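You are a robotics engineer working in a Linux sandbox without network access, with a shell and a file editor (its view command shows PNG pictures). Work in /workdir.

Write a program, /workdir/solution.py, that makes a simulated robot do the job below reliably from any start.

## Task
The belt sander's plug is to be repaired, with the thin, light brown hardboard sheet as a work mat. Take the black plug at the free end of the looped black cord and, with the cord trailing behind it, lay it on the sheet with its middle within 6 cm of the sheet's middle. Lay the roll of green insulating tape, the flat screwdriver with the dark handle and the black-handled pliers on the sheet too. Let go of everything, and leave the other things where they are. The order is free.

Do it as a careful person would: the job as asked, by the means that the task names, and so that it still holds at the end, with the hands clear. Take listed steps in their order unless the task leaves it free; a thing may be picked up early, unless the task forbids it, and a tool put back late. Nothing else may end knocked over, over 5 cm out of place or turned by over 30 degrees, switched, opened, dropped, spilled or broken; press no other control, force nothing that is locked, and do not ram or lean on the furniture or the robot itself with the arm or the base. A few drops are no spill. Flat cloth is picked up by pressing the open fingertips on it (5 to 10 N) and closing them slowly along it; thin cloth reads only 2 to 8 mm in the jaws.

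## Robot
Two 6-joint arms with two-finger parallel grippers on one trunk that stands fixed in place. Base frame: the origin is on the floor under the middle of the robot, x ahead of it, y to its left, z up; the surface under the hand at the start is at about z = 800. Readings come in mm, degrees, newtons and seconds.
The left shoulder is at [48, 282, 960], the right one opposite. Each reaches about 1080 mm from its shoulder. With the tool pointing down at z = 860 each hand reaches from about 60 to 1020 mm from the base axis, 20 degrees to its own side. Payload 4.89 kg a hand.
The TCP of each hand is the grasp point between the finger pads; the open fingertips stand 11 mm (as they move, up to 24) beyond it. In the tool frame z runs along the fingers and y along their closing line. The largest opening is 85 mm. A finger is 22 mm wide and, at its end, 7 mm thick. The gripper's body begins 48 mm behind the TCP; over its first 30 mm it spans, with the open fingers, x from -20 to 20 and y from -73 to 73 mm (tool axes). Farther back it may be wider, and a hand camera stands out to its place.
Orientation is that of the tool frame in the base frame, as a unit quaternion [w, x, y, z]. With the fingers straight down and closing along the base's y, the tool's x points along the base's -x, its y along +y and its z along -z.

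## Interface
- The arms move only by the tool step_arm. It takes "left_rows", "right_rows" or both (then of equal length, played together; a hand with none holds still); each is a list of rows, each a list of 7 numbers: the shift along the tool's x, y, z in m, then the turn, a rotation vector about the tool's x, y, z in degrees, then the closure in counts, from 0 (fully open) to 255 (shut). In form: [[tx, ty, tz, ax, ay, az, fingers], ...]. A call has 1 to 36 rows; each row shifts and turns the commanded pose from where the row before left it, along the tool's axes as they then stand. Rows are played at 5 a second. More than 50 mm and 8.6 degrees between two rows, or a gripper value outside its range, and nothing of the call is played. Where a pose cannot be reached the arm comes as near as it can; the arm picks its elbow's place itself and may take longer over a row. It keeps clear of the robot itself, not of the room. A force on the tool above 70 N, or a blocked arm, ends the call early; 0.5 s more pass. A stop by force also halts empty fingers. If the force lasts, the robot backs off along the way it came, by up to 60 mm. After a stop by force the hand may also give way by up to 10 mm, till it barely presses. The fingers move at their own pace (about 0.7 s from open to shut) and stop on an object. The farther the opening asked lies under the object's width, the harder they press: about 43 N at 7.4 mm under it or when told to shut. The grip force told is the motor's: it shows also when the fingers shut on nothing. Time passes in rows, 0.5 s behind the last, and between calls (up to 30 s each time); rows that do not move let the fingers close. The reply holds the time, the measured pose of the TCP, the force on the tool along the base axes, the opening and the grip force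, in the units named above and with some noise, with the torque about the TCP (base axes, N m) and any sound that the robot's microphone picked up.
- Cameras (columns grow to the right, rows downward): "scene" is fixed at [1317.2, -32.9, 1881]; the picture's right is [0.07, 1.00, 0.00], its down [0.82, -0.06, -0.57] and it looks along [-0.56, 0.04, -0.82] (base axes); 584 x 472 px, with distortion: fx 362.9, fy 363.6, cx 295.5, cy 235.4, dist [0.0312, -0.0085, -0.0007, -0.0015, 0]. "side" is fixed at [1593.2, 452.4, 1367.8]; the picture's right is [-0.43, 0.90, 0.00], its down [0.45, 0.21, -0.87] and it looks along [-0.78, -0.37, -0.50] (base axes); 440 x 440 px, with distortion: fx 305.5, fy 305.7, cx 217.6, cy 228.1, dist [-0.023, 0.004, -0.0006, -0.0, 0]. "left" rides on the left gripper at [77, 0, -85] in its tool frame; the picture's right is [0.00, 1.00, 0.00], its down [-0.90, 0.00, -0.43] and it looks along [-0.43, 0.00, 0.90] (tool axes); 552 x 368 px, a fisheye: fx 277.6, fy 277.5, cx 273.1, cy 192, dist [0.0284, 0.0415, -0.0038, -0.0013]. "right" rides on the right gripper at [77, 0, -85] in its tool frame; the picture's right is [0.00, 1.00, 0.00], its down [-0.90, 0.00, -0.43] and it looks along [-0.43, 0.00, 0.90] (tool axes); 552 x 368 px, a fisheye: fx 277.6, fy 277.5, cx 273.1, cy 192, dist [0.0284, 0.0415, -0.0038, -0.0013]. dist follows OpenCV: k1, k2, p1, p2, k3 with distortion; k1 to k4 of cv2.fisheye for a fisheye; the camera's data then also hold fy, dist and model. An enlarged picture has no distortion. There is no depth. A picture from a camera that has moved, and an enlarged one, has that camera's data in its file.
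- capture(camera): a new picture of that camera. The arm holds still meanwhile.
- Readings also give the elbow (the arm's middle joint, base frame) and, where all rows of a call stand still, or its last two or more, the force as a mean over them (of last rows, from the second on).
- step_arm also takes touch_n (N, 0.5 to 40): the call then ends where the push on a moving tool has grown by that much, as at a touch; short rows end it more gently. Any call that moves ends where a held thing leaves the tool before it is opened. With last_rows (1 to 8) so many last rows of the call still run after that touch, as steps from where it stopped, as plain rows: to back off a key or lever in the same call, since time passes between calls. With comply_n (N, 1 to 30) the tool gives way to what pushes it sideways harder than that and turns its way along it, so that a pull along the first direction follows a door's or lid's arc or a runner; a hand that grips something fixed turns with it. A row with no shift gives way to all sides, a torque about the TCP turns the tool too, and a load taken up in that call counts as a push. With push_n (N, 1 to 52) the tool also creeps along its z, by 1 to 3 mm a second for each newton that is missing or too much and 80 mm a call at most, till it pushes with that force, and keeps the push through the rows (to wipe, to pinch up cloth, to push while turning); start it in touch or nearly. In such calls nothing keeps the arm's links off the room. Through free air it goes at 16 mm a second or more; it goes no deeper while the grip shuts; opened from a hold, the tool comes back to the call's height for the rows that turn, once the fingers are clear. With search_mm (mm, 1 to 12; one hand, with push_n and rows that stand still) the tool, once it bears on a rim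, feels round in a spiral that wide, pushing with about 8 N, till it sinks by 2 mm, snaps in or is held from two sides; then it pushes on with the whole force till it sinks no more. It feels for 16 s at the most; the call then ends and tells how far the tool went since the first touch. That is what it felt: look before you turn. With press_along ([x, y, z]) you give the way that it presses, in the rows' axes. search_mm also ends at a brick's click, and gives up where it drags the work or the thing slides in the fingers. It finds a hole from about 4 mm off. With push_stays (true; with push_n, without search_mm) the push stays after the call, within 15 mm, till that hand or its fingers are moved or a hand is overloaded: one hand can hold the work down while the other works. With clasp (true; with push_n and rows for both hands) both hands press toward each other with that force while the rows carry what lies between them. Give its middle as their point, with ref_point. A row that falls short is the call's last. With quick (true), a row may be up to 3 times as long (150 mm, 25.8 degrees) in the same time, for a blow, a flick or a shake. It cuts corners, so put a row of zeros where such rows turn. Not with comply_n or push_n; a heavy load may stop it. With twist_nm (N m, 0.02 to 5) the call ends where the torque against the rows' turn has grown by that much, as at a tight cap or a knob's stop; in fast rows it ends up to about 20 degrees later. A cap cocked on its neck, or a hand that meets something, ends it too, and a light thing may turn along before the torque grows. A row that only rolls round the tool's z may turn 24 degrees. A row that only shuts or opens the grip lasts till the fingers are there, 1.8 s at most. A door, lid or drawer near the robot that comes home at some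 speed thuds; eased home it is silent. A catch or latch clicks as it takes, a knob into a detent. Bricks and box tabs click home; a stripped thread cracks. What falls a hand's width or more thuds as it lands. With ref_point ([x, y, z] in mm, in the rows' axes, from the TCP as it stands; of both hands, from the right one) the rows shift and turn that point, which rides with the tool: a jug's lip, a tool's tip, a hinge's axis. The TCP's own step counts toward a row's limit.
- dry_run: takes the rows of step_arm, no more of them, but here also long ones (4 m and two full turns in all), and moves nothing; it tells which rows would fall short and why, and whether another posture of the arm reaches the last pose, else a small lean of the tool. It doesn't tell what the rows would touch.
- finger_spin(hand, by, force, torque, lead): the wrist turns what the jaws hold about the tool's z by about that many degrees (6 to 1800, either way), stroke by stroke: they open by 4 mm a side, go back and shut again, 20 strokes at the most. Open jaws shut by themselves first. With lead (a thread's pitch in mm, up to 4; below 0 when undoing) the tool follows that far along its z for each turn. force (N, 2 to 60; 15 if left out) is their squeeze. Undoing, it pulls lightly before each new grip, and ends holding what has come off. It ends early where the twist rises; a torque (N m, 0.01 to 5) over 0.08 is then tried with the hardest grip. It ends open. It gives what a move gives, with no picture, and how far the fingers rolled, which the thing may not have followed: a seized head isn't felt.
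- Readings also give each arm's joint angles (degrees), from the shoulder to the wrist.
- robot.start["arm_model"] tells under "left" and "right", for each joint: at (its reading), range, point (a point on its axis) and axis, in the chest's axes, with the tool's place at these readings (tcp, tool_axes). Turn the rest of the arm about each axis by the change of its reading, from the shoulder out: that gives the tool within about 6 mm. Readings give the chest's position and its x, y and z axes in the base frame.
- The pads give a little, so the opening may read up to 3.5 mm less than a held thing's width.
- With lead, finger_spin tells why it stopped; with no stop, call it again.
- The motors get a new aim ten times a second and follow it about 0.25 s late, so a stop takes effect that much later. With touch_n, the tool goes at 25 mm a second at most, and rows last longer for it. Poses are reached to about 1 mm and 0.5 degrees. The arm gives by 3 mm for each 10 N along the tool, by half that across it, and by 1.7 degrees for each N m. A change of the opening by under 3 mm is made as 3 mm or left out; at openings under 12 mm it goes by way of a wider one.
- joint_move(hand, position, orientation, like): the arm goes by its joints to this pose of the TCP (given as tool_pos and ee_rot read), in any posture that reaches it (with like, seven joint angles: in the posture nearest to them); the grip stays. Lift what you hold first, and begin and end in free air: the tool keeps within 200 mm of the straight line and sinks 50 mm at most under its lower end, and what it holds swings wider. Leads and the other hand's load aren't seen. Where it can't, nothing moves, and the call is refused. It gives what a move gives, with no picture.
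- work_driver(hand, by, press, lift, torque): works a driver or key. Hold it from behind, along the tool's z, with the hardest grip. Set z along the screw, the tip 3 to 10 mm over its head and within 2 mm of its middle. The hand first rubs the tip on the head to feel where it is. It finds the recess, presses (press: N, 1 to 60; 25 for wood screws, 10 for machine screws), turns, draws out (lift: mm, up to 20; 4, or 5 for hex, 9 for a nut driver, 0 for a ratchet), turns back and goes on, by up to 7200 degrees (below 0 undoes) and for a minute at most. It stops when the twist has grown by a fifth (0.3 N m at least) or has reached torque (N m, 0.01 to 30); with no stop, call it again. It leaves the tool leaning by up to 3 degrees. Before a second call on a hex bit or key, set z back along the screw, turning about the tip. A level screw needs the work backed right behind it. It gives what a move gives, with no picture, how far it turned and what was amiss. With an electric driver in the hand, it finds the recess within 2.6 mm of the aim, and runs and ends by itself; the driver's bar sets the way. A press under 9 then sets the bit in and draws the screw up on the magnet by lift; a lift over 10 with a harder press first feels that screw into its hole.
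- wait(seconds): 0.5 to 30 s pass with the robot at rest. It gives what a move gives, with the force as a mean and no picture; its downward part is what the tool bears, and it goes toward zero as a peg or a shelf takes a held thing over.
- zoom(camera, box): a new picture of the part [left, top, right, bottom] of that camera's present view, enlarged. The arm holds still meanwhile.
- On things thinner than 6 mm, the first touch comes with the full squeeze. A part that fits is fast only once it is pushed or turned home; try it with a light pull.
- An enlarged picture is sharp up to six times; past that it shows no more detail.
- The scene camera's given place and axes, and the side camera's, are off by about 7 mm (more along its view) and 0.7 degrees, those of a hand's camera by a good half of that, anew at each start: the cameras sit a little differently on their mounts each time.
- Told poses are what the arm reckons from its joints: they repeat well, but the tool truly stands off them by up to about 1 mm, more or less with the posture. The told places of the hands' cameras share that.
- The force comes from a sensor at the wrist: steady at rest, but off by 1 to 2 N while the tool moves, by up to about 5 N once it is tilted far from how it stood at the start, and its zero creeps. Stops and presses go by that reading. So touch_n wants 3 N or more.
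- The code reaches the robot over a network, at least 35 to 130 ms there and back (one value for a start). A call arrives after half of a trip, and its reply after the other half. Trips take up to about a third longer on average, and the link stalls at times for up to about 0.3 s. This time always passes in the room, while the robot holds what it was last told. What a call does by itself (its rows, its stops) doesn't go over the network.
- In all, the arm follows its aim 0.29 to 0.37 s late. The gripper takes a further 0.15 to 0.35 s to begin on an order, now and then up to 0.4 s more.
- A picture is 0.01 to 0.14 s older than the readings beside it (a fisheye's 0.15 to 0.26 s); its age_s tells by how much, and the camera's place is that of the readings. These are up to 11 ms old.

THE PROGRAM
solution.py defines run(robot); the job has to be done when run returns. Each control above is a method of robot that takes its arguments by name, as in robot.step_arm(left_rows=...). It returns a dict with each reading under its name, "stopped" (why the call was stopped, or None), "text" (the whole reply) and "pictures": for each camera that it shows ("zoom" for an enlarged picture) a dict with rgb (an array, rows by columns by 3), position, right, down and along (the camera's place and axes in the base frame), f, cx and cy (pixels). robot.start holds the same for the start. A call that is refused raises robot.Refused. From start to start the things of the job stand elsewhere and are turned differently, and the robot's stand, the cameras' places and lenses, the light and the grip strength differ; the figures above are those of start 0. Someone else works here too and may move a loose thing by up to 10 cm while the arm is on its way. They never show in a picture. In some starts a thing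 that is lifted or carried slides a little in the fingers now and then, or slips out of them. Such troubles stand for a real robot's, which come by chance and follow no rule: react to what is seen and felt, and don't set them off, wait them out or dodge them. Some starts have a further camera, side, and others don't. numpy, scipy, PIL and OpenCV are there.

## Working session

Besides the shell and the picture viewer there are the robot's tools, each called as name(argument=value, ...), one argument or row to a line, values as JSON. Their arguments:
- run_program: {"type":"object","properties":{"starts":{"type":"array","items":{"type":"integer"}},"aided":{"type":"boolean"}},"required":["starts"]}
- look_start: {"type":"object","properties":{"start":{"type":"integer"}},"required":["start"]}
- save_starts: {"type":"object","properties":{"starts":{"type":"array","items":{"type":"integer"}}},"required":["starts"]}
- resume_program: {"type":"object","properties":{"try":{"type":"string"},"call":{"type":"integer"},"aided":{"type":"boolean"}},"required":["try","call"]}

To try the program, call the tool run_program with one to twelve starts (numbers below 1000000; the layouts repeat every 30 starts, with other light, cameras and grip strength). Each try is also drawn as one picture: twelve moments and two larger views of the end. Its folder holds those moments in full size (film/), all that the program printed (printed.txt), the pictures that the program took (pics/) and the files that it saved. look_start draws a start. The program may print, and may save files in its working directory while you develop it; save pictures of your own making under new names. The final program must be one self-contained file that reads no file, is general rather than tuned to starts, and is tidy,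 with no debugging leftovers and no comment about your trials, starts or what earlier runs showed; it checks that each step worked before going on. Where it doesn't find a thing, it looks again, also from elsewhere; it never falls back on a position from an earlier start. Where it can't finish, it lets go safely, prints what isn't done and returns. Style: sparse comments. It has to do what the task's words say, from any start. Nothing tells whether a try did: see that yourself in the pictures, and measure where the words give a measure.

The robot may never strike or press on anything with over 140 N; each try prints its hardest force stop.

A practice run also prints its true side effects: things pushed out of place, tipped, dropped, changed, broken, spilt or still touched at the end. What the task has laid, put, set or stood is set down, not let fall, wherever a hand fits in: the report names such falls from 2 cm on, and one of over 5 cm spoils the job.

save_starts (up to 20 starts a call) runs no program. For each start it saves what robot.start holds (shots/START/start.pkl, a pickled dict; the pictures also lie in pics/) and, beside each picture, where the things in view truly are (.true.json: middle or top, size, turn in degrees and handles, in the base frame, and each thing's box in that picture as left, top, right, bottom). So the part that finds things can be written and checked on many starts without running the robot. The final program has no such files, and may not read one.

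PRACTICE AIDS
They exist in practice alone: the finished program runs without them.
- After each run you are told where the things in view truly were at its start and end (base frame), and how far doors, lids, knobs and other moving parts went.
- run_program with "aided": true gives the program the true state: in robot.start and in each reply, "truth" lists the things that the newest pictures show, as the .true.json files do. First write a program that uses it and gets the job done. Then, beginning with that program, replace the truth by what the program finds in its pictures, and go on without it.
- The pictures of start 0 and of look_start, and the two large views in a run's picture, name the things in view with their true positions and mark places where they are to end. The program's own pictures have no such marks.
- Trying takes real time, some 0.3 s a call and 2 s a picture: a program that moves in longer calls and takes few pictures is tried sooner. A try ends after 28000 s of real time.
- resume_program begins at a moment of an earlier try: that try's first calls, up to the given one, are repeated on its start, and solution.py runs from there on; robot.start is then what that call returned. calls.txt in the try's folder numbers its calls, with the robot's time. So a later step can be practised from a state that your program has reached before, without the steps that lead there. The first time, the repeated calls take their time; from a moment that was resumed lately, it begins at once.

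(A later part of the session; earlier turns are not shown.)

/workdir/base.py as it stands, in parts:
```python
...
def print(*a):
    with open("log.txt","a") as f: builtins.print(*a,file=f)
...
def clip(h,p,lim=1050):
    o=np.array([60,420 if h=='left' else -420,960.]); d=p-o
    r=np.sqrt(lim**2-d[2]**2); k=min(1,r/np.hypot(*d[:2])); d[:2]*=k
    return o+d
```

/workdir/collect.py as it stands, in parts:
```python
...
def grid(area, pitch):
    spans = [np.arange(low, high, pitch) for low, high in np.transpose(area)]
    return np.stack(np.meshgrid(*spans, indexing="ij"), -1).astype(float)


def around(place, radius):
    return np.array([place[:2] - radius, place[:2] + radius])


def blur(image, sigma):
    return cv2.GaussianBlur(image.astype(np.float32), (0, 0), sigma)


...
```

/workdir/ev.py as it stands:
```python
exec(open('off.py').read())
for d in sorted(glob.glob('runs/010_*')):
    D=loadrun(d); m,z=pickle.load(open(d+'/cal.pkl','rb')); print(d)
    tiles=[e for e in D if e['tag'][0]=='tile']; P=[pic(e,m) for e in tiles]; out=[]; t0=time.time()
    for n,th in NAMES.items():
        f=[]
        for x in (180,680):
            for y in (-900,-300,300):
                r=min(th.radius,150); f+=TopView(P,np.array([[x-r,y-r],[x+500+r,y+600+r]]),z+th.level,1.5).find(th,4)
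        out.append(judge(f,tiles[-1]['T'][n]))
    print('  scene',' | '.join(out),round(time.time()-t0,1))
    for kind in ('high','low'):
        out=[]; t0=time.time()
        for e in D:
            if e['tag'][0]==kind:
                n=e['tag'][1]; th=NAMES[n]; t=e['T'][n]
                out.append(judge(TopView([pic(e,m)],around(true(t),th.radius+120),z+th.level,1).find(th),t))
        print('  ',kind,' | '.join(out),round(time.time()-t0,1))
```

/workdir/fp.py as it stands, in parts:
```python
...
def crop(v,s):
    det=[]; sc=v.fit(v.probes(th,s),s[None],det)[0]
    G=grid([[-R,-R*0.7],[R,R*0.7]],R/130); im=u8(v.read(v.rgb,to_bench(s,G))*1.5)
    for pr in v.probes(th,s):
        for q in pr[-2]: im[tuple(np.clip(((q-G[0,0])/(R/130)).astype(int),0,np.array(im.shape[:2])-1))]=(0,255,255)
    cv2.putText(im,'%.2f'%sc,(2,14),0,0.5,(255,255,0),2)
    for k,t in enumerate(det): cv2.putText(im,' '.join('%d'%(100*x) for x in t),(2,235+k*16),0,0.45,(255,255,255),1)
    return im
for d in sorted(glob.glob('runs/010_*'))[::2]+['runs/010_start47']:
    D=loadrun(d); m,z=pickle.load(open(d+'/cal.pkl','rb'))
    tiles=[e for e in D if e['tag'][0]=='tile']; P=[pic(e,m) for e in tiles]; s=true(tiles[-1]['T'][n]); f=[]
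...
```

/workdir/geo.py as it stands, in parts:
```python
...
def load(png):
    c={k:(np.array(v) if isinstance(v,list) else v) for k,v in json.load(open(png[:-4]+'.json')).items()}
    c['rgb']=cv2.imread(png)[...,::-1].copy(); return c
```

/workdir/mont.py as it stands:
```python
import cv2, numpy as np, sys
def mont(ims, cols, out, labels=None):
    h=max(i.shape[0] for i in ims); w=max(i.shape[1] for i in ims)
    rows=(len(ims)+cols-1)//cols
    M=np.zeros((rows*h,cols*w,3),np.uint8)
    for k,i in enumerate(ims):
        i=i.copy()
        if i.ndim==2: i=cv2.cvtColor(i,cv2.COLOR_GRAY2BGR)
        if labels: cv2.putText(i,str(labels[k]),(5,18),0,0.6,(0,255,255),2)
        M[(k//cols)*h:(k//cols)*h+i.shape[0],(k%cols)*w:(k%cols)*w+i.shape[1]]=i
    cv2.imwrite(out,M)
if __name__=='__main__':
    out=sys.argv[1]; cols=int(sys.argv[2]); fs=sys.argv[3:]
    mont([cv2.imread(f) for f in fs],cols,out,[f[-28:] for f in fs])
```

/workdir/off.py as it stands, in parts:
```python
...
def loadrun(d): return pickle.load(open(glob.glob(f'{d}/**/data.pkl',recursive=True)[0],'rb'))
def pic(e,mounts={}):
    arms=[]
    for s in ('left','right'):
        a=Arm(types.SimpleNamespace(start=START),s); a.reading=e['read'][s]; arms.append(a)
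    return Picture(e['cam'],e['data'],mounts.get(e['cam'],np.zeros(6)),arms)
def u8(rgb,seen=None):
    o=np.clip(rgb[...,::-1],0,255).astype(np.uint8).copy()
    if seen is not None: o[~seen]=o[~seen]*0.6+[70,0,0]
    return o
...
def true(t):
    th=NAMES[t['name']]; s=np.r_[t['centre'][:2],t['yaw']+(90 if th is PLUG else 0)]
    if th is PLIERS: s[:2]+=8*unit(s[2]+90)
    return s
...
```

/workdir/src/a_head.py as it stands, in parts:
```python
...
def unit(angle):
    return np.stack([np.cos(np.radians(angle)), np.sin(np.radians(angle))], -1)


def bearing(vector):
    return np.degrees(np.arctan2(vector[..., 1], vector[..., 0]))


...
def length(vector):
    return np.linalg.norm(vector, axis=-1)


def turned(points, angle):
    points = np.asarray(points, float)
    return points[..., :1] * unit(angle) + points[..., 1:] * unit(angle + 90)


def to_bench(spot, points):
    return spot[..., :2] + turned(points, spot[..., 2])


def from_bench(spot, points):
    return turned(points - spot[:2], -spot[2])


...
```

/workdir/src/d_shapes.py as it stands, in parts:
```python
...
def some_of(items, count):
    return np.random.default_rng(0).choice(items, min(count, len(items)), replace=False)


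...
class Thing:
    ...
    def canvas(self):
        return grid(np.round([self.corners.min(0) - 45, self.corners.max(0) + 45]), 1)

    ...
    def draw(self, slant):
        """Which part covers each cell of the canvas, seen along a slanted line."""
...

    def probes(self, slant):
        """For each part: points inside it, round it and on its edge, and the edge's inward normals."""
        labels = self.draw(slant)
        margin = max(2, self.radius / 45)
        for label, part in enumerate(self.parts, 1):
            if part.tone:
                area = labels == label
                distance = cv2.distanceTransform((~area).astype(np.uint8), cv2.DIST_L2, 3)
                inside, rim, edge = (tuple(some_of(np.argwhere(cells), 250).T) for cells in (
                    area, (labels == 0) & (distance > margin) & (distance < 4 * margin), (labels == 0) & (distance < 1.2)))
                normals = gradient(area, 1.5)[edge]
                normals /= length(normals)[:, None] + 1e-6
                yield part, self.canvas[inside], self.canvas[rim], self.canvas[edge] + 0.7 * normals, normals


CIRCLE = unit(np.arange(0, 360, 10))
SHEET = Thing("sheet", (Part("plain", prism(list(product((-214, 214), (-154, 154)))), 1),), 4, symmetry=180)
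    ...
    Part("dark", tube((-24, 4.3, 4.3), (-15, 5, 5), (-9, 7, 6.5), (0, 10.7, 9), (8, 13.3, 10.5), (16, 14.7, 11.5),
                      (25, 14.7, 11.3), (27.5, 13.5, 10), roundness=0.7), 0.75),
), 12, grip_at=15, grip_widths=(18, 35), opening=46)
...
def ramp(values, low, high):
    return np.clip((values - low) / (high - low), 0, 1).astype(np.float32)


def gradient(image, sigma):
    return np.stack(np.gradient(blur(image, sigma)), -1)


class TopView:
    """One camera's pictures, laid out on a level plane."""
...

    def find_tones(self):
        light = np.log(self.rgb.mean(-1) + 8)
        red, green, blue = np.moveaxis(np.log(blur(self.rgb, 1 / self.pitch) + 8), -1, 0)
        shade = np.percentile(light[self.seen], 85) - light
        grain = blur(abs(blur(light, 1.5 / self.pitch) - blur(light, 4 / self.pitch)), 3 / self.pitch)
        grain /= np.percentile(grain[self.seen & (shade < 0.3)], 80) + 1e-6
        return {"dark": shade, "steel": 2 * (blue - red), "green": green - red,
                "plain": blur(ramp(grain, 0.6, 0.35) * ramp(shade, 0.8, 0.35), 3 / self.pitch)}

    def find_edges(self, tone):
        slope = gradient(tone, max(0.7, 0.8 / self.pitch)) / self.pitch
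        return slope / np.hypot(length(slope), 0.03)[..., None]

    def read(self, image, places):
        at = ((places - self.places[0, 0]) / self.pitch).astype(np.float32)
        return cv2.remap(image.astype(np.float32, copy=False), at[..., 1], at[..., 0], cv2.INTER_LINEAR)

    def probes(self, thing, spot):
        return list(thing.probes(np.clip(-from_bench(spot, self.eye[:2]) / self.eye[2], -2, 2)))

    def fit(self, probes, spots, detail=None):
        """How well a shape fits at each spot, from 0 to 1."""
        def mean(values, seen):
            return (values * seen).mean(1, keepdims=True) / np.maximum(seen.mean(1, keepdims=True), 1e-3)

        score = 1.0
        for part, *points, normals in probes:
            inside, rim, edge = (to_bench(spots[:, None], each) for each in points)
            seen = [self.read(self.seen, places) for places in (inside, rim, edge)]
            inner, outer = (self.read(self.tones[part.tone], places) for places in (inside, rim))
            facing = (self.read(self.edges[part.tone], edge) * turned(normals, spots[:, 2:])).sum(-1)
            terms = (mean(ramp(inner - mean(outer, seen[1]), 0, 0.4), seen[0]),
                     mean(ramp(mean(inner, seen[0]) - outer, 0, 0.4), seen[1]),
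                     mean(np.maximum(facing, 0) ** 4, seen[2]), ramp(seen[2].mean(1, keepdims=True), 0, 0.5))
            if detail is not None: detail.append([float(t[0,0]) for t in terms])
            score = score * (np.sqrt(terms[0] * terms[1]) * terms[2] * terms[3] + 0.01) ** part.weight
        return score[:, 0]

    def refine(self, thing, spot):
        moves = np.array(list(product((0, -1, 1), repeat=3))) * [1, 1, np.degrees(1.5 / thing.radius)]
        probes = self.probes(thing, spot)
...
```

View /workdir/my/a.png

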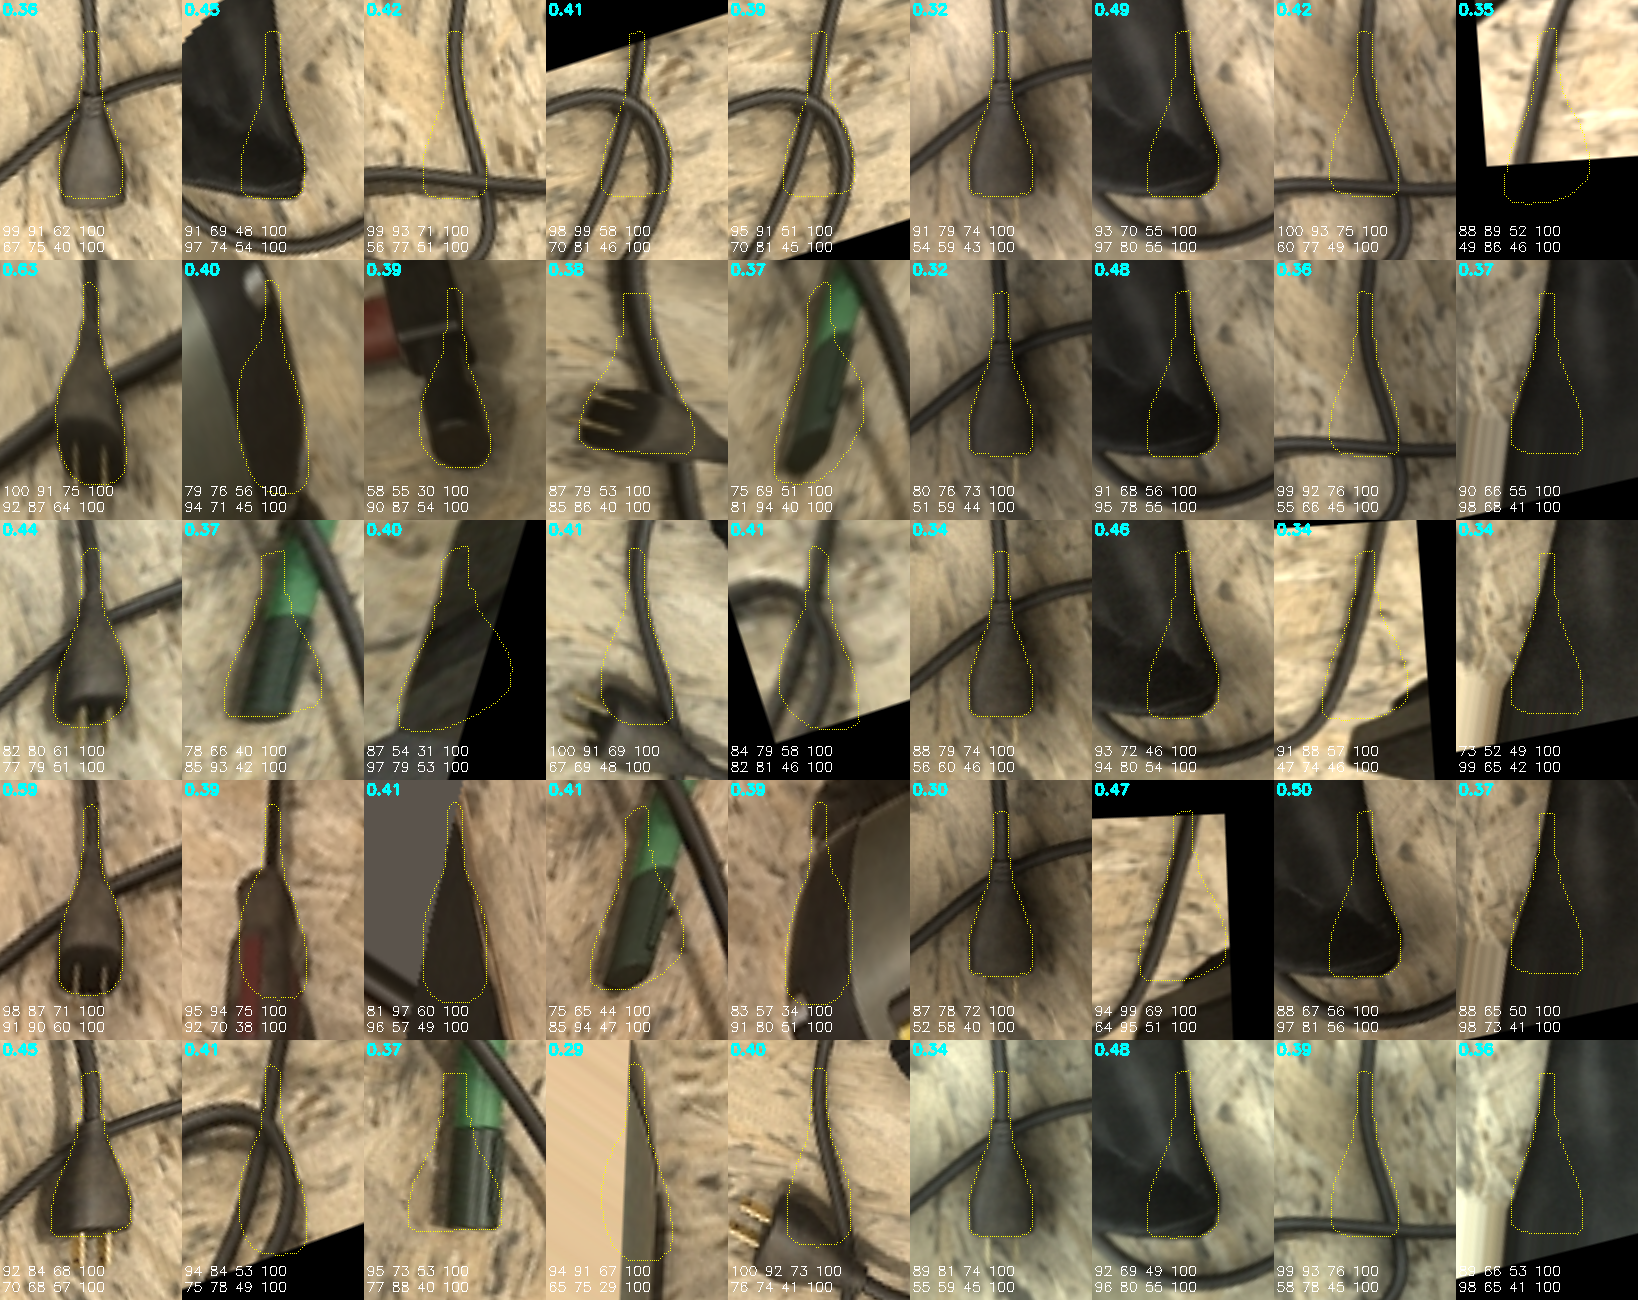

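```bash
cd /workdir && python3 - <<'E'
s=open('src/d_shapes.py').read()
a=s.index('    def probes(self, slant):'); b=s.index('CIRCLE = ')
s=s[:a]+'''    def silhouettes(self, slant):
        labels = self.draw(slant)
        return [Silhouette(part, self.canvas, labels == label, labels == 0, max(2, self.radius / 45))
                for label, part in enumerate(self.parts, 1) if part.tone]


class Silhouette:
    """Points inside a part, round it and on its edge; the edge's points are grouped into sides."""

    def __init__(self, part, canvas, area, free, margin):
        self.tone, self.weight = part.tone, part.weight
        distance = cv2.distanceTransform((~area).astype(np.uint8), cv2.DIST_L2, 3)
        inside, rim, edge = (tuple(some_of(np.argwhere(cells), 200).T) for cells in (
            area, free & (distance > margin) & (distance < 4 * margin), free & (distance < 1.2)))
        facing = bearing(gradient(area, 1.5)[edge])
        self.inward = unit(facing)
        self.points = canvas[inside], canvas[rim], canvas[edge] + 0.7 * self.inward
        front = canvas[edge][:, 0] > np.median(canvas[edge][:, 0])
        self.sides = np.eye(8)[np.round(facing / 90).astype(int) % 4 + 4 * front]


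'''+s[b:]
a=s.index('    def find_tones(self):')
s=s[:a]+'''    def find_tones(self):
        light = np.log(self.rgb.mean(-1) + 8)
        red, green, blue = np.moveaxis(np.log(blur(self.rgb, 1 / self.pitch) + 8), -1, 0)
        shade = np.percentile(light[self.seen], 85) - light
        wood = self.seen & (shade < 0.3)
        cool, verdant = (hue - np.median(hue[wood]) for hue in (blue - red, green - red))
        grain = blur(abs(blur(light, 1.5 / self.pitch) - blur(light, 4 / self.pitch)), 3 / self.pitch)
        grain /= np.percentile(grain[wood], 80) + 1e-6
        return {"dark": shade + KC * cool, "steel": 3 * cool, "green": 1.5 * verdant,
                "plain": blur(ramp(grain, 0.6, 0.35) * ramp(shade, 0.8, 0.35), 3 / self.pitch)}

    def find_edges(self, tone):
        slope = gradient(tone, max(0.7, 0.8 / self.pitch)) / self.pitch
        return slope / np.hypot(length(slope), G0)[..., None]

    def read(self, image, places):
        at = ((places - self.places[0, 0]) / self.pitch).astype(np.float32)
        return cv2.remap(image.astype(np.float32, copy=False), at[..., 1], at[..., 0], cv2.INTER_LINEAR)

    def silhouettes(self, thing, spot):
        return thing.silhouettes(np.clip(-from_bench(spot, self.eye[:2]) / self.eye[2], -2, 2))

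    def fit(self, shapes, spots, detail=None):
        """How well the shapes fit at each spot, from 0 to 1."""
        def mean(values, weights):
            return (values * weights).sum(1, keepdims=True) / (weights.sum(1, keepdims=True) + 1e-3)

        score = 1.0
        for shape in shapes:
            inside, rim, edge = (to_bench(spots[:, None], points) for points in shape.points)
            seen = [self.read(self.seen, places) for places in (inside, rim, edge)]
            inner, outer = (self.read(self.tones[shape.tone], places) for places in (inside, rim))
            facing = (self.read(self.edges[shape.tone], edge) * turned(shape.inward, spots[:, 2:])).sum(-1)
            shares = seen[2] @ shape.sides
            sides = (facing ** 3 * seen[2]) @ shape.sides / (shares + 1e-3)
            outline = np.exp(mean(np.log(np.maximum(sides, 0) + 0.05), shares))
            filled = mean(ramp(inner, 0.15, 0.5), seen[0])
            apart = mean(ramp(mean(inner, seen[0]) - outer, 0, 0.3), seen[1])
            in_view = ramp(seen[2].mean(1, keepdims=True), 0, 0.8)
            if detail is not None: detail.append([float(t[0,0]) for t in (filled,apart,outline,in_view)])
            score = score * (outline * filled ** 2 * apart * in_view + 0.01) ** shape.weight
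        return score[:, 0]

    def refine(self, thing, spot):
        moves = np.array(list(product((0, -1, 1), (0, -1, 1), (0, -1, 1, -2, 2)))) * [1, 1, np.degrees(1 / thing.radius)]
        shapes = self.silhouettes(thing, spot)
        for step in (3, 1.5, 0.5):
            for _ in range(6):
                scores = self.fit(shapes, spot + step * moves)
                spot = spot + step * moves[scores.argmax()]
                if scores.argmax() == 0:
                    break
        return scores.max(), spot

    def find(self, thing, count=6):
        """The best fits of the thing as (score, spot), best first."""
        if not self.tones:
            return []
        skip = max(1, round(max(3, thing.radius / 35) / self.pitch))
        places, pitch = self.places[::skip, ::skip], skip * self.pitch
        layers = {}
        for name in {part.tone for part in thing.parts if part.tone}:
            tone = ramp(self.tones[name], 0.15, 0.6)
            layers[name] = blur(np.dstack([tone, self.edges[name]]) * self.seen[..., None], skip / 2)[::skip, ::skip]
        half = int((thing.radius + 65) / pitch)
        best, heading = np.zeros((2, *places.shape[:2]))
        for angle in np.arange(0, thing.symmetry, 6):
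            kernels = {name: np.zeros((2 * half + 1, 2 * half + 1, 3), np.float32) for name in layers}
            for shape in self.silhouettes(thing, np.r_[places[self.seen[::skip, ::skip]].mean(0), angle]):
                for each, value in zip(shape.points, ([1, 0, 0], [-0.5, 0, 0], np.insert(2 * turned(shape.inward, angle), 0, 0, 1))):
                    cells = np.round(turned(each, angle) / pitch).astype(int) + half
                    np.add.at(kernels[shape.tone], tuple(cells.T), np.multiply(value, shape.weight / len(each)))
            score = sum(cv2.filter2D(layers[name][..., i], -1, kernels[name][..., i], borderType=cv2.BORDER_CONSTANT)
                        for name in layers for i in range(3))
            heading[score > best] = angle
            best = np.maximum(best, score)
        fits = []
        for _ in range(count):
            peak = np.unravel_index(best.argmax(), best.shape)
            fits.append(self.refine(thing, np.r_[places[peak], heading[peak]]) + (len(fits),))
            best[length(places - places[peak]) < thing.radius / 3] = 0
        return sorted(fits, key=lambda fit: -fit[0])


KC=1.0;G0=0.02
'''
s=s.replace("roundness=0.7","roundness=0.85")
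open('src/d_shapes.py','w').write(s)
E
(python3 ev.py > my/ev.txt &  python3 fp.py "belt sander plug"; wait); cat my/ev.txt
```

```text
runs/010_start1
  scene plug MISS/0.48 !! | plie 0.69#0(+1,+0,+3)/0.14 | scre 0.56#0(+0,-0,-2)/0.27 | tape 0.91#1(-1,+1,+0)/0.02 | shee 0.95#0(+1,-1,+0)/0.14 25.0
   high plug MISS/0.45 !! | plie 0.61#0(-1,-0,+0)/0.14 | scre 0.78#0(+1,+0,-0)/0.16 | tape 0.61#0(+1,-0,+0)/0.01 2.2
   low plug MISS/0.51 !! | plie 0.48#0(+1,-1,-0)/0.00 | scre 0.64#0(+6,-0,-1)/0.19 | tape 0.47#0(+0,-0,-0)/0.01 2.4
runs/010_start11
  scene plug MISS/0.44 !! | plie 0.67#0(-1,+2,+1)/0.16 | scre 0.78#0(+2,+1,+1)/0.29 | tape 0.74#2(-1,-0,-0)/0.02 | shee 0.88#0(+2,-1,-0)/0.07 26.7
   high plug 0.37#4(-3,+8,+12)/0.45 !! | plie 0.61#0(+1,+1,-0)/0.00 | scre 0.85#0(-1,+0,-0)/0.20 | tape 0.63#0(+0,-2,-0)/0.01 2.6
   low plug MISS/0.51 !! | plie 0.61#3(-5,+1,-0)/0.11 | scre 0.66#0(-2,+0,+0)/0.26 | tape 0.32#4(+1,-6,+0)/0.02 2.5
runs/010_start30
  scene plug 0.60#0(-1,-0,+1)/0.43 | plie 0.73#0(-1,-3,+0)/0.12 | scre 0.46#0(+0,-3,-3)/0.28 | tape 0.88#0(+2,+0,+0)/0.02 | shee 0.83#0(+0,-3,-0)/0.14 28.3
   high plug 0.44#4(-1,+8,+12)/0.46 !! | plie 0.67#2(+1,-1,+1)/0.00 | scre 0.85#0(-4,-1,-1)/0.14 | tape 0.58#0(+4,-0,+0)/0.01 2.8
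   low plug 0.43#4(-0,+6,+10)/0.49 !! | plie 0.64#0(-0,-2,+1)/0.10 | scre 0.65#0(-10,-1,-1)/0.09 | tape 0.42#0(+2,+1,+0)/0.01 2.7
runs/010_start35
  scene plug MISS/0.48 !! | plie 0.66#3(+0,-1,-0)/0.16 | scre 0.34#0(+1,+0,+4)/0.26 | tape 0.90#0(+1,+2,-0)/0.03 | shee 0.85#0(+0,+3,+0)/0.11 29.0
   high plug 0.41#4(-4,+9,+15)/0.46 !! | plie 0.68#2(+1,+0,+0)/0.00 | scre 0.74#0(-1,-1,-0)/0.15 | tape 0.59#0(-1,+1,-0)/0.01 2.7
   low plug 0.45#2(-3,+6,+9)/0.52 !! | plie 0.67#0(+1,+0,-0)/0.05 | scre 0.46#0(-5,-2,-0)/0.10 | tape 0.41#1(-0,+1,+0)/0.01 2.6
runs/010_start39
  scene plug MISS/0.54 !! | plie 0.76#0(-0,+2,-1)/0.17 | scre 0.51#0(+1,+2,+3)/0.44 | tape 0.86#2(-0,+0,-0)/0.03 | shee 0.84#0(+1,-1,-0)/0.06 26.2
   high plug 0.40#3(-3,+7,+12)/0.45 !! | plie 0.70#1(-2,+0,+0)/0.13 | scre 0.79#0(-1,-0,-0)/0.12 | tape 0.59#0(-3,+0,-0)/0.01 2.6
   low plug 0.44#4(-2,+6,+9)/0.54 !! | plie 0.63#0(-6,+1,+1)/0.14 | scre 0.40#4(+12,-1,+0)/0.00 | tape 0.40#1(-1,+1,-0)/0.01 2.7
runs/010_start44
  scene plug 0.60#2(-3,+1,+1)/0.38 | plie 0.64#0(+0,-1,+5)/0.16 | scre 0.74#0(+0,-2,-2)/0.41 | tape 0.94#0(+2,+0,+0)/0.02 | shee 0.88#0(-1,-2,-0)/0.07 26.8
   high plug MISS/0.45 !! | plie 0.65#0(-2,+0,+0)/0.00 | scre 0.82#0(+0,-0,-0)/0.19 | tape 0.57#0(+2,-0,+0)/0.01 2.4
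   low plug 0.41#5(-2,+6,+11)/0.47 !! | plie 0.64#0(-2,+0,+0)/0.08 | scre 0.71#0(+2,+0,+0)/0.15 | tape 0.39#0(+2,+0,+0)/0.01 2.5
runs/010_start45
  scene plug 0.58#2(-4,+0,+0)/0.42 | plie 0.55#0(-7,-2,+1)/0.14 | scre 0.63#0(+0,-1,-2)/0.25 | tape 0.86#3(+0,-0,-0)/0.02 | shee 0.88#0(-1,-2,-0)/0.07 27.6
   high plug 0.40#4(-1,+8,+11)/0.48 !! | plie 0.68#0(+2,-3,-0)/0.11 | scre 0.88#0(-1,-1,-1)/0.15 | tape 0.59#0(+2,-1,+0)/0.01 2.7
   low plug 0.41#3(-2,+7,+11)/0.50 !! | plie 0.63#2(+0,-2,-0)/0.10 | scre 0.61#0(-0,-1,-1)/0.08 | tape 0.45#0(+2,+1,-0)/0.01 2.6
runs/010_start47
  scene plug MISS/0.46 !! | plie 0.63#0(-3,-4,+0)/0.16 | scre 0.75#0(-1,-1,-3)/0.42 | tape 0.91#2(+1,-1,+0)/0.03 | shee 0.90#0(+0,-0,-1)/0.06 27.9
   high plug 0.39#5(-3,+8,+12)/0.49 !! | plie 0.68#0(+0,-2,-0)/0.00 | scre 0.77#0(+1,+0,-0)/0.11 | tape 0.63#0(+2,-2,+0)/0.01 2.9
   low plug 0.46#3(-2,+6,+11)/0.54 !! | plie 0.53#3(-1,-3,-1)/0.00 | scre 0.65#0(+2,+0,-0)/0.00 | tape 0.56#2(+3,-1,+0)/0.01 2.7Traceback (most recent call last):
  File "/workdir/fp.py", line 17, in <module>
    v=TopView(P,around(s,200),z+th.level,1.5); ims.append(crop(v,v.refine(th,s)[1]))
                                                          ~~~~^^^^^^^^^^^^^^^^^^^^^
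  File "/workdir/fp.py", line 4, in crop
    det=[]; sc=v.fit(v.probes(th,s),s[None],det)[0]
                     ^^^^^^^^
AttributeError: 'TopView' object has no attribute 'probes'
```

View /workdir/my/a.png

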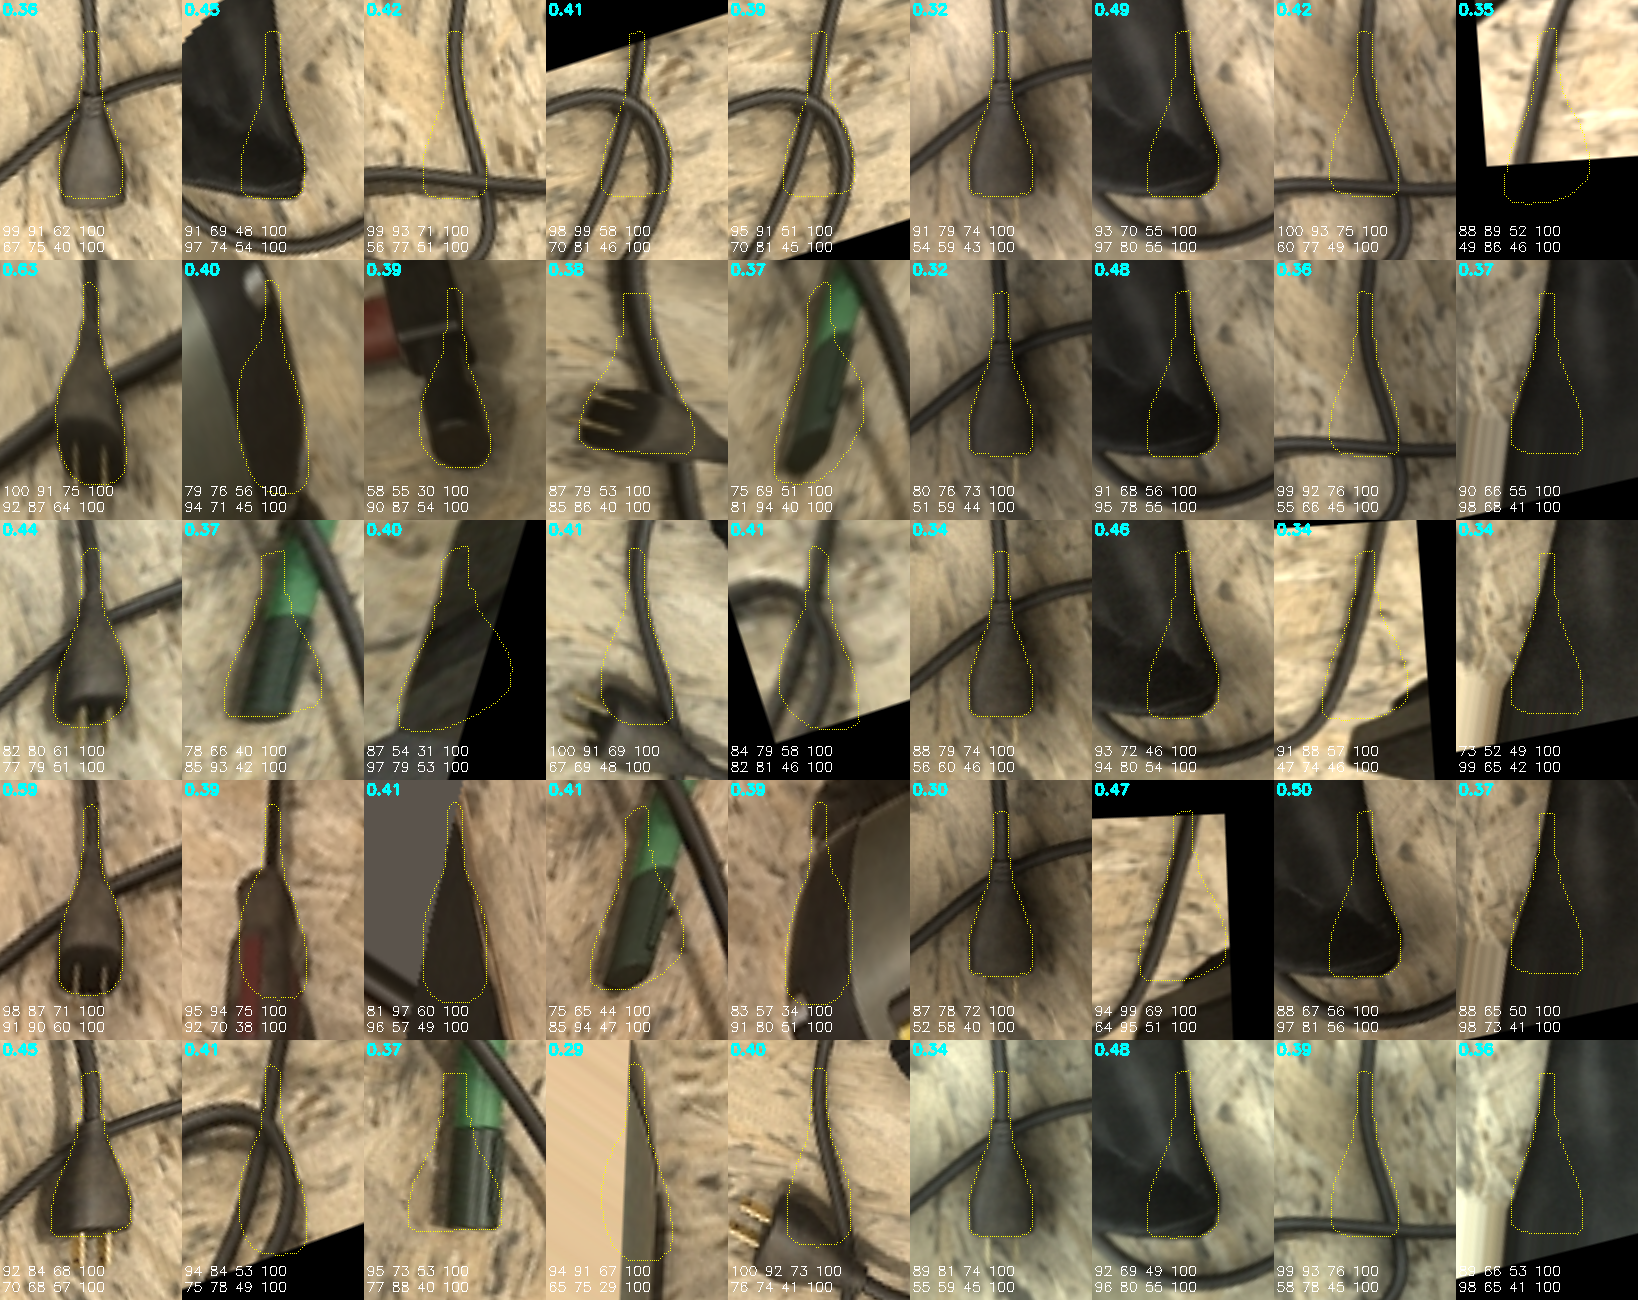

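```bash
cd /workdir && sed -i 's/v.probes(/v.silhouettes(/g; s/for q in pr\[-2\]/for q in pr.points[2]/' fp.py && cat > t.py <<'E'
exec(open('off.py').read())
n='belt sander plug'; th=PLUG; ims=[]
for d,kind in (('1','tile'),('39','tile'),('1','high'),('30','low')):
    d='runs/010_start'+d
    D=loadrun(d); m,z=pickle.load(open(d+'/cal.pkl','rb'))
    es=[e for e in D if e['tag'][0]=='tile'] if kind=='tile' else [e for e in D if e['tag']==(kind,n)]
    s=true(es[-1]['T'][n]); v=TopView([pic(e,m) for e in es],around(s,150),z+th.level,1)
    det=[]; sc,s2=v.refine(th,s); v.fit(v.silhouettes(th,s),s[None],det); print(sc,s2-s,np.array(det)*100)
    G=to_bench(s,grid([[-60,-45],[55,45]],0.4))
    light=np.log(v.rgb.mean(-1)+8); r,g,b=np.moveaxis(np.log(blur(v.rgb,1)+8),-1,0)
    f=lambda a,lo,hi:(255*ramp(v.read(a,G),lo,hi)).astype(np.uint8)
    def ed(e):
        e=v.read(e,G); hsv=np.dstack([(bearing(e)%360)/2,np.full(e.shape[:2],255),255*np.clip(length(e),0,1)**3]).astype(np.uint8); return cv2.cvtColor(hsv,cv2.COLOR_HSV2BGR)
    sharp=gradient(-light,0.8)-gradient(-light,3)
    ims+=[u8(v.read(v.rgb,G)*1.5),f(v.tones['dark'],0,2),f(v.tones['steel'],-0.5,1),ed(v.edges['dark']),ed(sharp/np.hypot(length(sharp),0.01)[...,None]),ed(v.edges['steel'])]
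mont(ims,6,'my/a.png')
E
python3 t.py
```

```text
0.3851928766900674 [ 0.  -8.5  0.6] [[ 82.8  59.5   7.6 100. ]
 [ 95.4  71.1  17.2 100. ]]
0.4074649514729736 [-2.  -8.5 -1.9] [[ 97.7  85.1  59.  100. ]
 [ 98.   74.5  28.4 100. ]]
0.30826951681834963 [-3.5 -9.5  1.3] [[100.   81.1  67.3 100. ]
 [ 99.9  66.   14.3 100. ]]
0.43373043775190806 [-6.   1.5 10.4] [[100.   79.5  61.2 100. ]
 [100.   67.8  26.3 100. ]]
```

View /workdir/my/a.png

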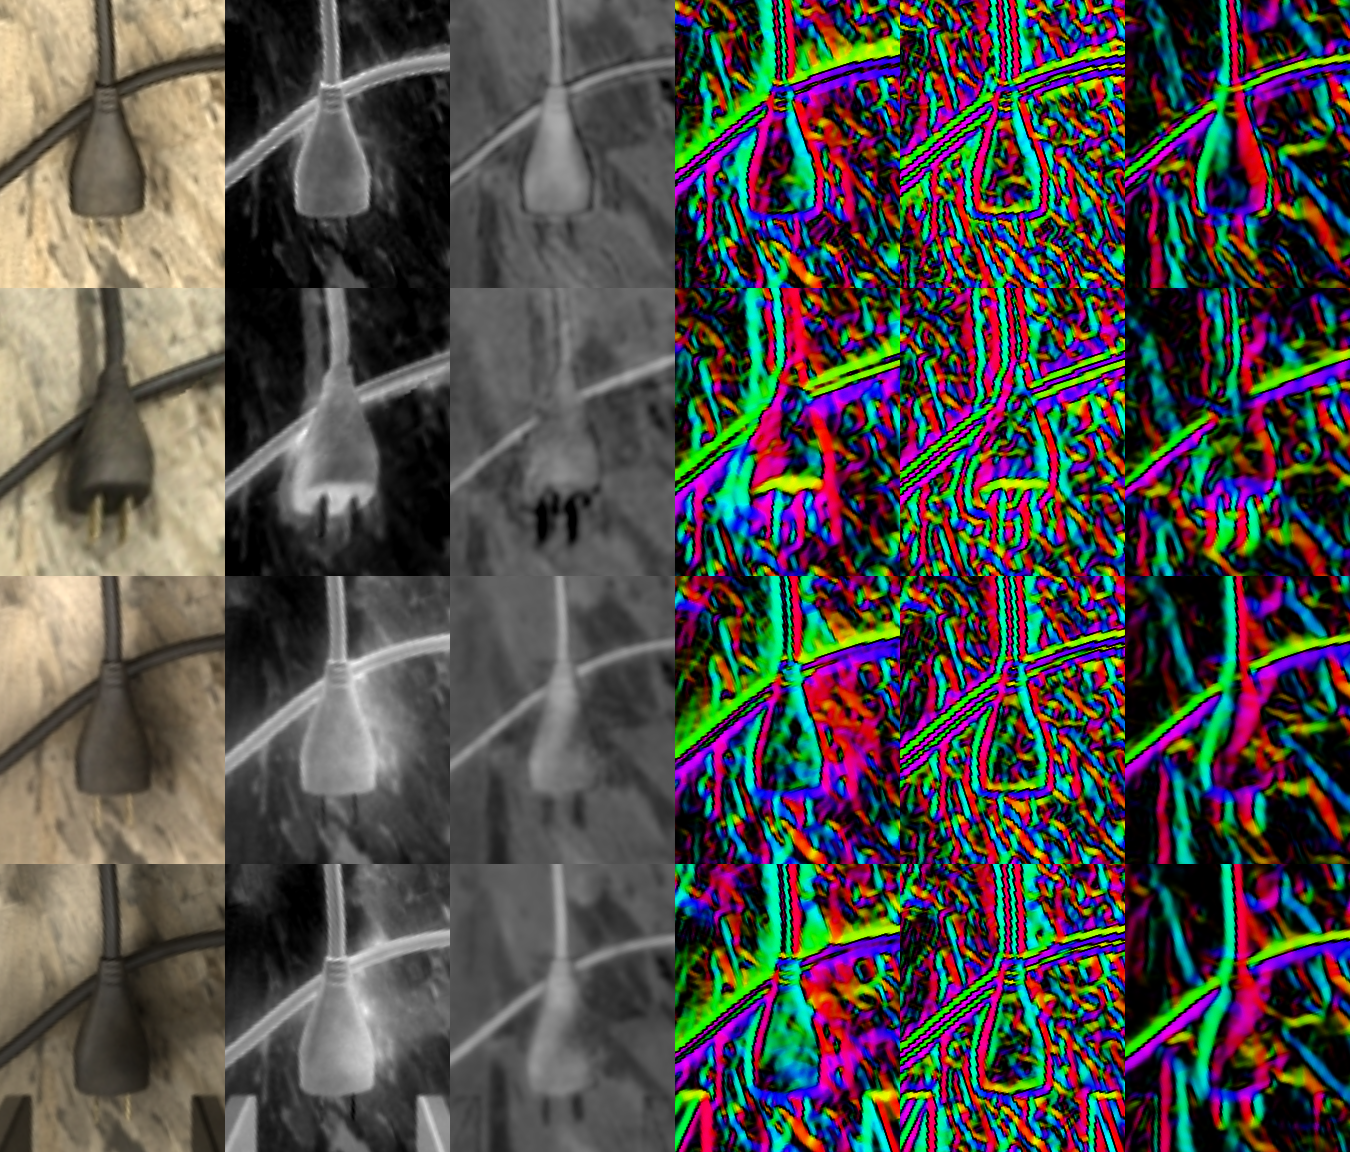

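```bash
cd /workdir && python3 - <<'E'
s=open('src/d_shapes.py').read()
s=s.replace('''        facing = bearing(gradient(area, 1.5)[edge])
        self.inward = unit(facing)
        self.points = canvas[inside], canvas[rim], canvas[edge] + 0.7 * self.inward
''','''        self.facing = bearing(gradient(area, 1.5)[edge])
        self.points = canvas[inside], canvas[rim], canvas[edge] + 0.7 * unit(self.facing)
''').replace("np.round(facing / 90)","np.round(self.facing / 90)")
s=s.replace('''        return slope / np.hypot(length(slope), G0)[..., None]
''','''        strength = length(slope)[..., None] ** 2
        return blur(strength * unit(2 * bearing(slope)), 1 / self.pitch) / (blur(strength, 1 / self.pitch)[..., None] + G0 ** 2)
''')
s=s.replace("turned(shape.inward, spots[:, 2:])","unit(2 * (shape.facing + spots[:, 2:]))")
s=s.replace("2 * turned(shape.inward, angle)","2 * unit(2 * (shape.facing + angle))")
s=s.replace("(facing ** 3 * seen[2])","(ramp(facing, 0.3, 0.9) * seen[2])")
s=s.replace("np.log(np.maximum(sides, 0) + 0.05)","np.log(sides + 0.03)")
s=s.replace("filled = mean(ramp(inner, 0.15, 0.5), seen[0])","""ground = np.percentile(np.where(seen[1] > 0.5, outer, mean(outer, seen[1])), 30, axis=1, keepdims=True)
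            filled = mean(ramp(inner - ground, 0.05, 0.3), seen[0])""")
open('src/d_shapes.py','w').write(s)
E
(python3 ev.py > my/ev.txt &  python3 fp.py "belt sander plug"; wait); cat my/ev.txt
```

```text
runs/010_start1
  scene plug 0.60#0(-5,-2,+1)/0.36 | plie 0.86#0(+2,+0,+3)/0.19 | scre 0.81#0(+0,-0,-2)/0.29 | tape 1.02#0(-1,+1,+0)/0.03 | shee 1.00#0(-0,-1,+0)/0.19 28.4
   high plug 0.48#0(-3,-0,+1)/0.26 | plie 0.94#0(+0,-1,-0)/0.17 | scre 0.78#0(+1,+0,-1)/0.13 | tape 0.94#3(+1,-1,-0)/0.00 2.8
   low plug 0.52#0(-2,-0,+0)/0.38 | plie 0.84#1(+2,-0,-0)/0.14 | scre 0.62#0(+2,-0,-0)/0.17 | tape 0.85#3(+2,-1,-0)/0.00 2.7
runs/010_start11
  scene plug 0.67#0(-0,+1,+1)/0.45 | plie 0.87#2(-0,+2,+1)/0.18 | scre 0.85#0(-3,+1,+1)/0.31 | tape 1.00#2(-2,-1,-0)/0.02 | shee 0.87#0(+1,-1,-0)/0.11 25.5
   high plug 0.50#0(-2,-0,+1)/0.25 | plie 0.85#3(+0,+0,+0)/0.00 | scre 0.85#0(-3,+1,-0)/0.23 | tape 0.92#2(+0,+1,+0)/0.00 2.7
   low plug 0.50#1(-1,+0,+1)/0.41 | plie 0.77#0(-2,+0,+0)/0.00 | scre 0.63#0(-5,+0,+0)/0.19 | tape 0.50#1(+1,-7,+0)/0.00 2.7
runs/010_start30
  scene plug 0.59#0(+1,+0,+2)/0.36 | plie 0.86#0(-1,-3,-0)/0.17 | scre 0.51#0(-1,-2,-3)/0.40 | tape 1.04#0(+2,+0,+0)/0.04 | shee 0.86#0(+0,-3,-0)/0.11 26.0
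   high plug 0.46#0(-0,-1,+0)/0.33 | plie 0.91#0(+1,-2,-0)/0.00 | scre 0.83#0(-4,-1,-1)/0.18 | tape 0.88#4(+4,+0,+0)/0.00 2.6
   low plug 0.49#0(+1,-1,+1)/0.34 | plie 0.88#3(-0,-3,-0)/0.13 | scre 0.66#0(-4,-1,-1)/0.14 | tape 0.71#2(+4,+1,+0)/0.00 2.5
runs/010_start35
  scene plug 0.52#0(-2,+0,+1)/0.39 | plie 0.91#3(+1,-0,-0)/0.17 | scre 0.52#0(+1,+0,+4)/0.27 | tape 1.02#3(+1,+2,-0)/0.02 | shee 0.81#0(+0,+3,+0)/0.13 25.5
   high plug 0.45#1(-3,-1,+0)/0.32 | plie 0.85#0(+2,+0,+0)/0.00 | scre 0.87#0(-1,-3,+0)/0.07 | tape 0.88#0(-1,+1,-0)/0.00 2.6
   low plug 0.48#1(-1,+0,+1)/0.39 | plie 0.88#3(+1,+1,+1)/0.05 | scre 0.67#0(-6,-3,-1)/0.15 | tape 0.73#2(-2,+0,+0)/0.00 2.6
runs/010_start39
  scene plug 0.48#1(-3,-1,-3)/0.41 | plie 0.87#0(-0,+2,-2)/0.17 | scre 0.55#0(+1,+2,+3)/0.34 | tape 1.01#0(-0,+0,+0)/0.04 | shee 0.82#0(+1,-1,+0)/0.11 25.3
   high plug 0.46#0(-2,-1,+0)/0.25 | plie 0.92#0(-1,+1,+1)/0.00 | scre 0.83#0(-2,-1,-1)/0.00 | tape 0.89#2(-3,+2,-0)/0.00 2.6
   low plug 0.51#0(-2,-0,+0)/0.42 | plie 0.90#3(-2,+0,+0)/0.00 | scre 0.59#0(-4,-0,-1)/0.10 | tape 0.81#2(-3,-1,+0)/0.00 2.5
runs/010_start44
  scene plug 0.67#0(+0,+1,+2)/0.41 | plie 0.92#2(-1,+2,+1)/0.20 | scre 0.80#0(+1,-2,-2)/0.42 | tape 1.03#3(+1,-1,-0)/0.03 | shee 0.90#0(-1,-1,-0)/0.10 26.3
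   high plug 0.46#0(-2,-1,+0)/0.33 | plie 0.86#0(-0,+0,+0)/0.00 | scre 0.79#0(+0,-0,-0)/0.19 | tape 0.89#1(+3,-1,+0)/0.00 2.8
   low plug 0.50#0(-2,+0,+1)/0.34 | plie 0.86#2(-1,+0,+0)/0.00 | scre 0.67#0(+3,+0,-0)/0.12 | tape 0.66#3(+3,-0,-0)/0.00 2.7
runs/010_start45
  scene plug 0.65#0(-1,+1,+1)/0.40 | plie 0.87#0(-1,-1,+1)/0.16 | scre 0.77#0(-2,-2,-1)/0.40 | tape 1.03#2(-0,-1,-0)/0.02 | shee 0.87#0(-2,-1,-0)/0.08 27.0
   high plug 0.44#0(-1,-0,+1)/0.28 | plie 0.88#0(+1,-3,-0)/0.00 | scre 0.86#0(-1,-1,-1)/0.12 | tape 0.94#3(+2,+0,+0)/0.00 2.9
   low plug 0.51#1(-1,+1,+1)/0.42 | plie 0.81#0(-0,-2,-0)/0.00 | scre 0.58#0(-5,-1,-1)/0.11 | tape 0.71#5(+3,+0,+0)/0.00 2.9
runs/010_start47
  scene plug 0.46#0(-6,-3,-3)/0.38 | plie 0.80#1(-1,-3,+0)/0.21 | scre 0.82#0(+0,-1,-3)/0.42 | tape 1.01#2(+1,-1,+0)/0.03 | shee 0.92#0(+2,+0,-1)/0.12 28.6
   high plug 0.47#0(-3,-0,+1)/0.32 | plie 0.91#0(+0,-3,-1)/0.00 | scre 0.75#0(+1,+0,-0)/0.08 | tape 0.96#1(+2,-2,+0)/0.00 2.8
   low plug 0.51#0(-2,-0,+1)/0.39 | plie 0.89#3(+0,-3,-1)/0.11 | scre 0.63#0(+2,+0,-0)/0.09 | tape 0.82#5(+2,-1,-0)/0.00 2.6
```

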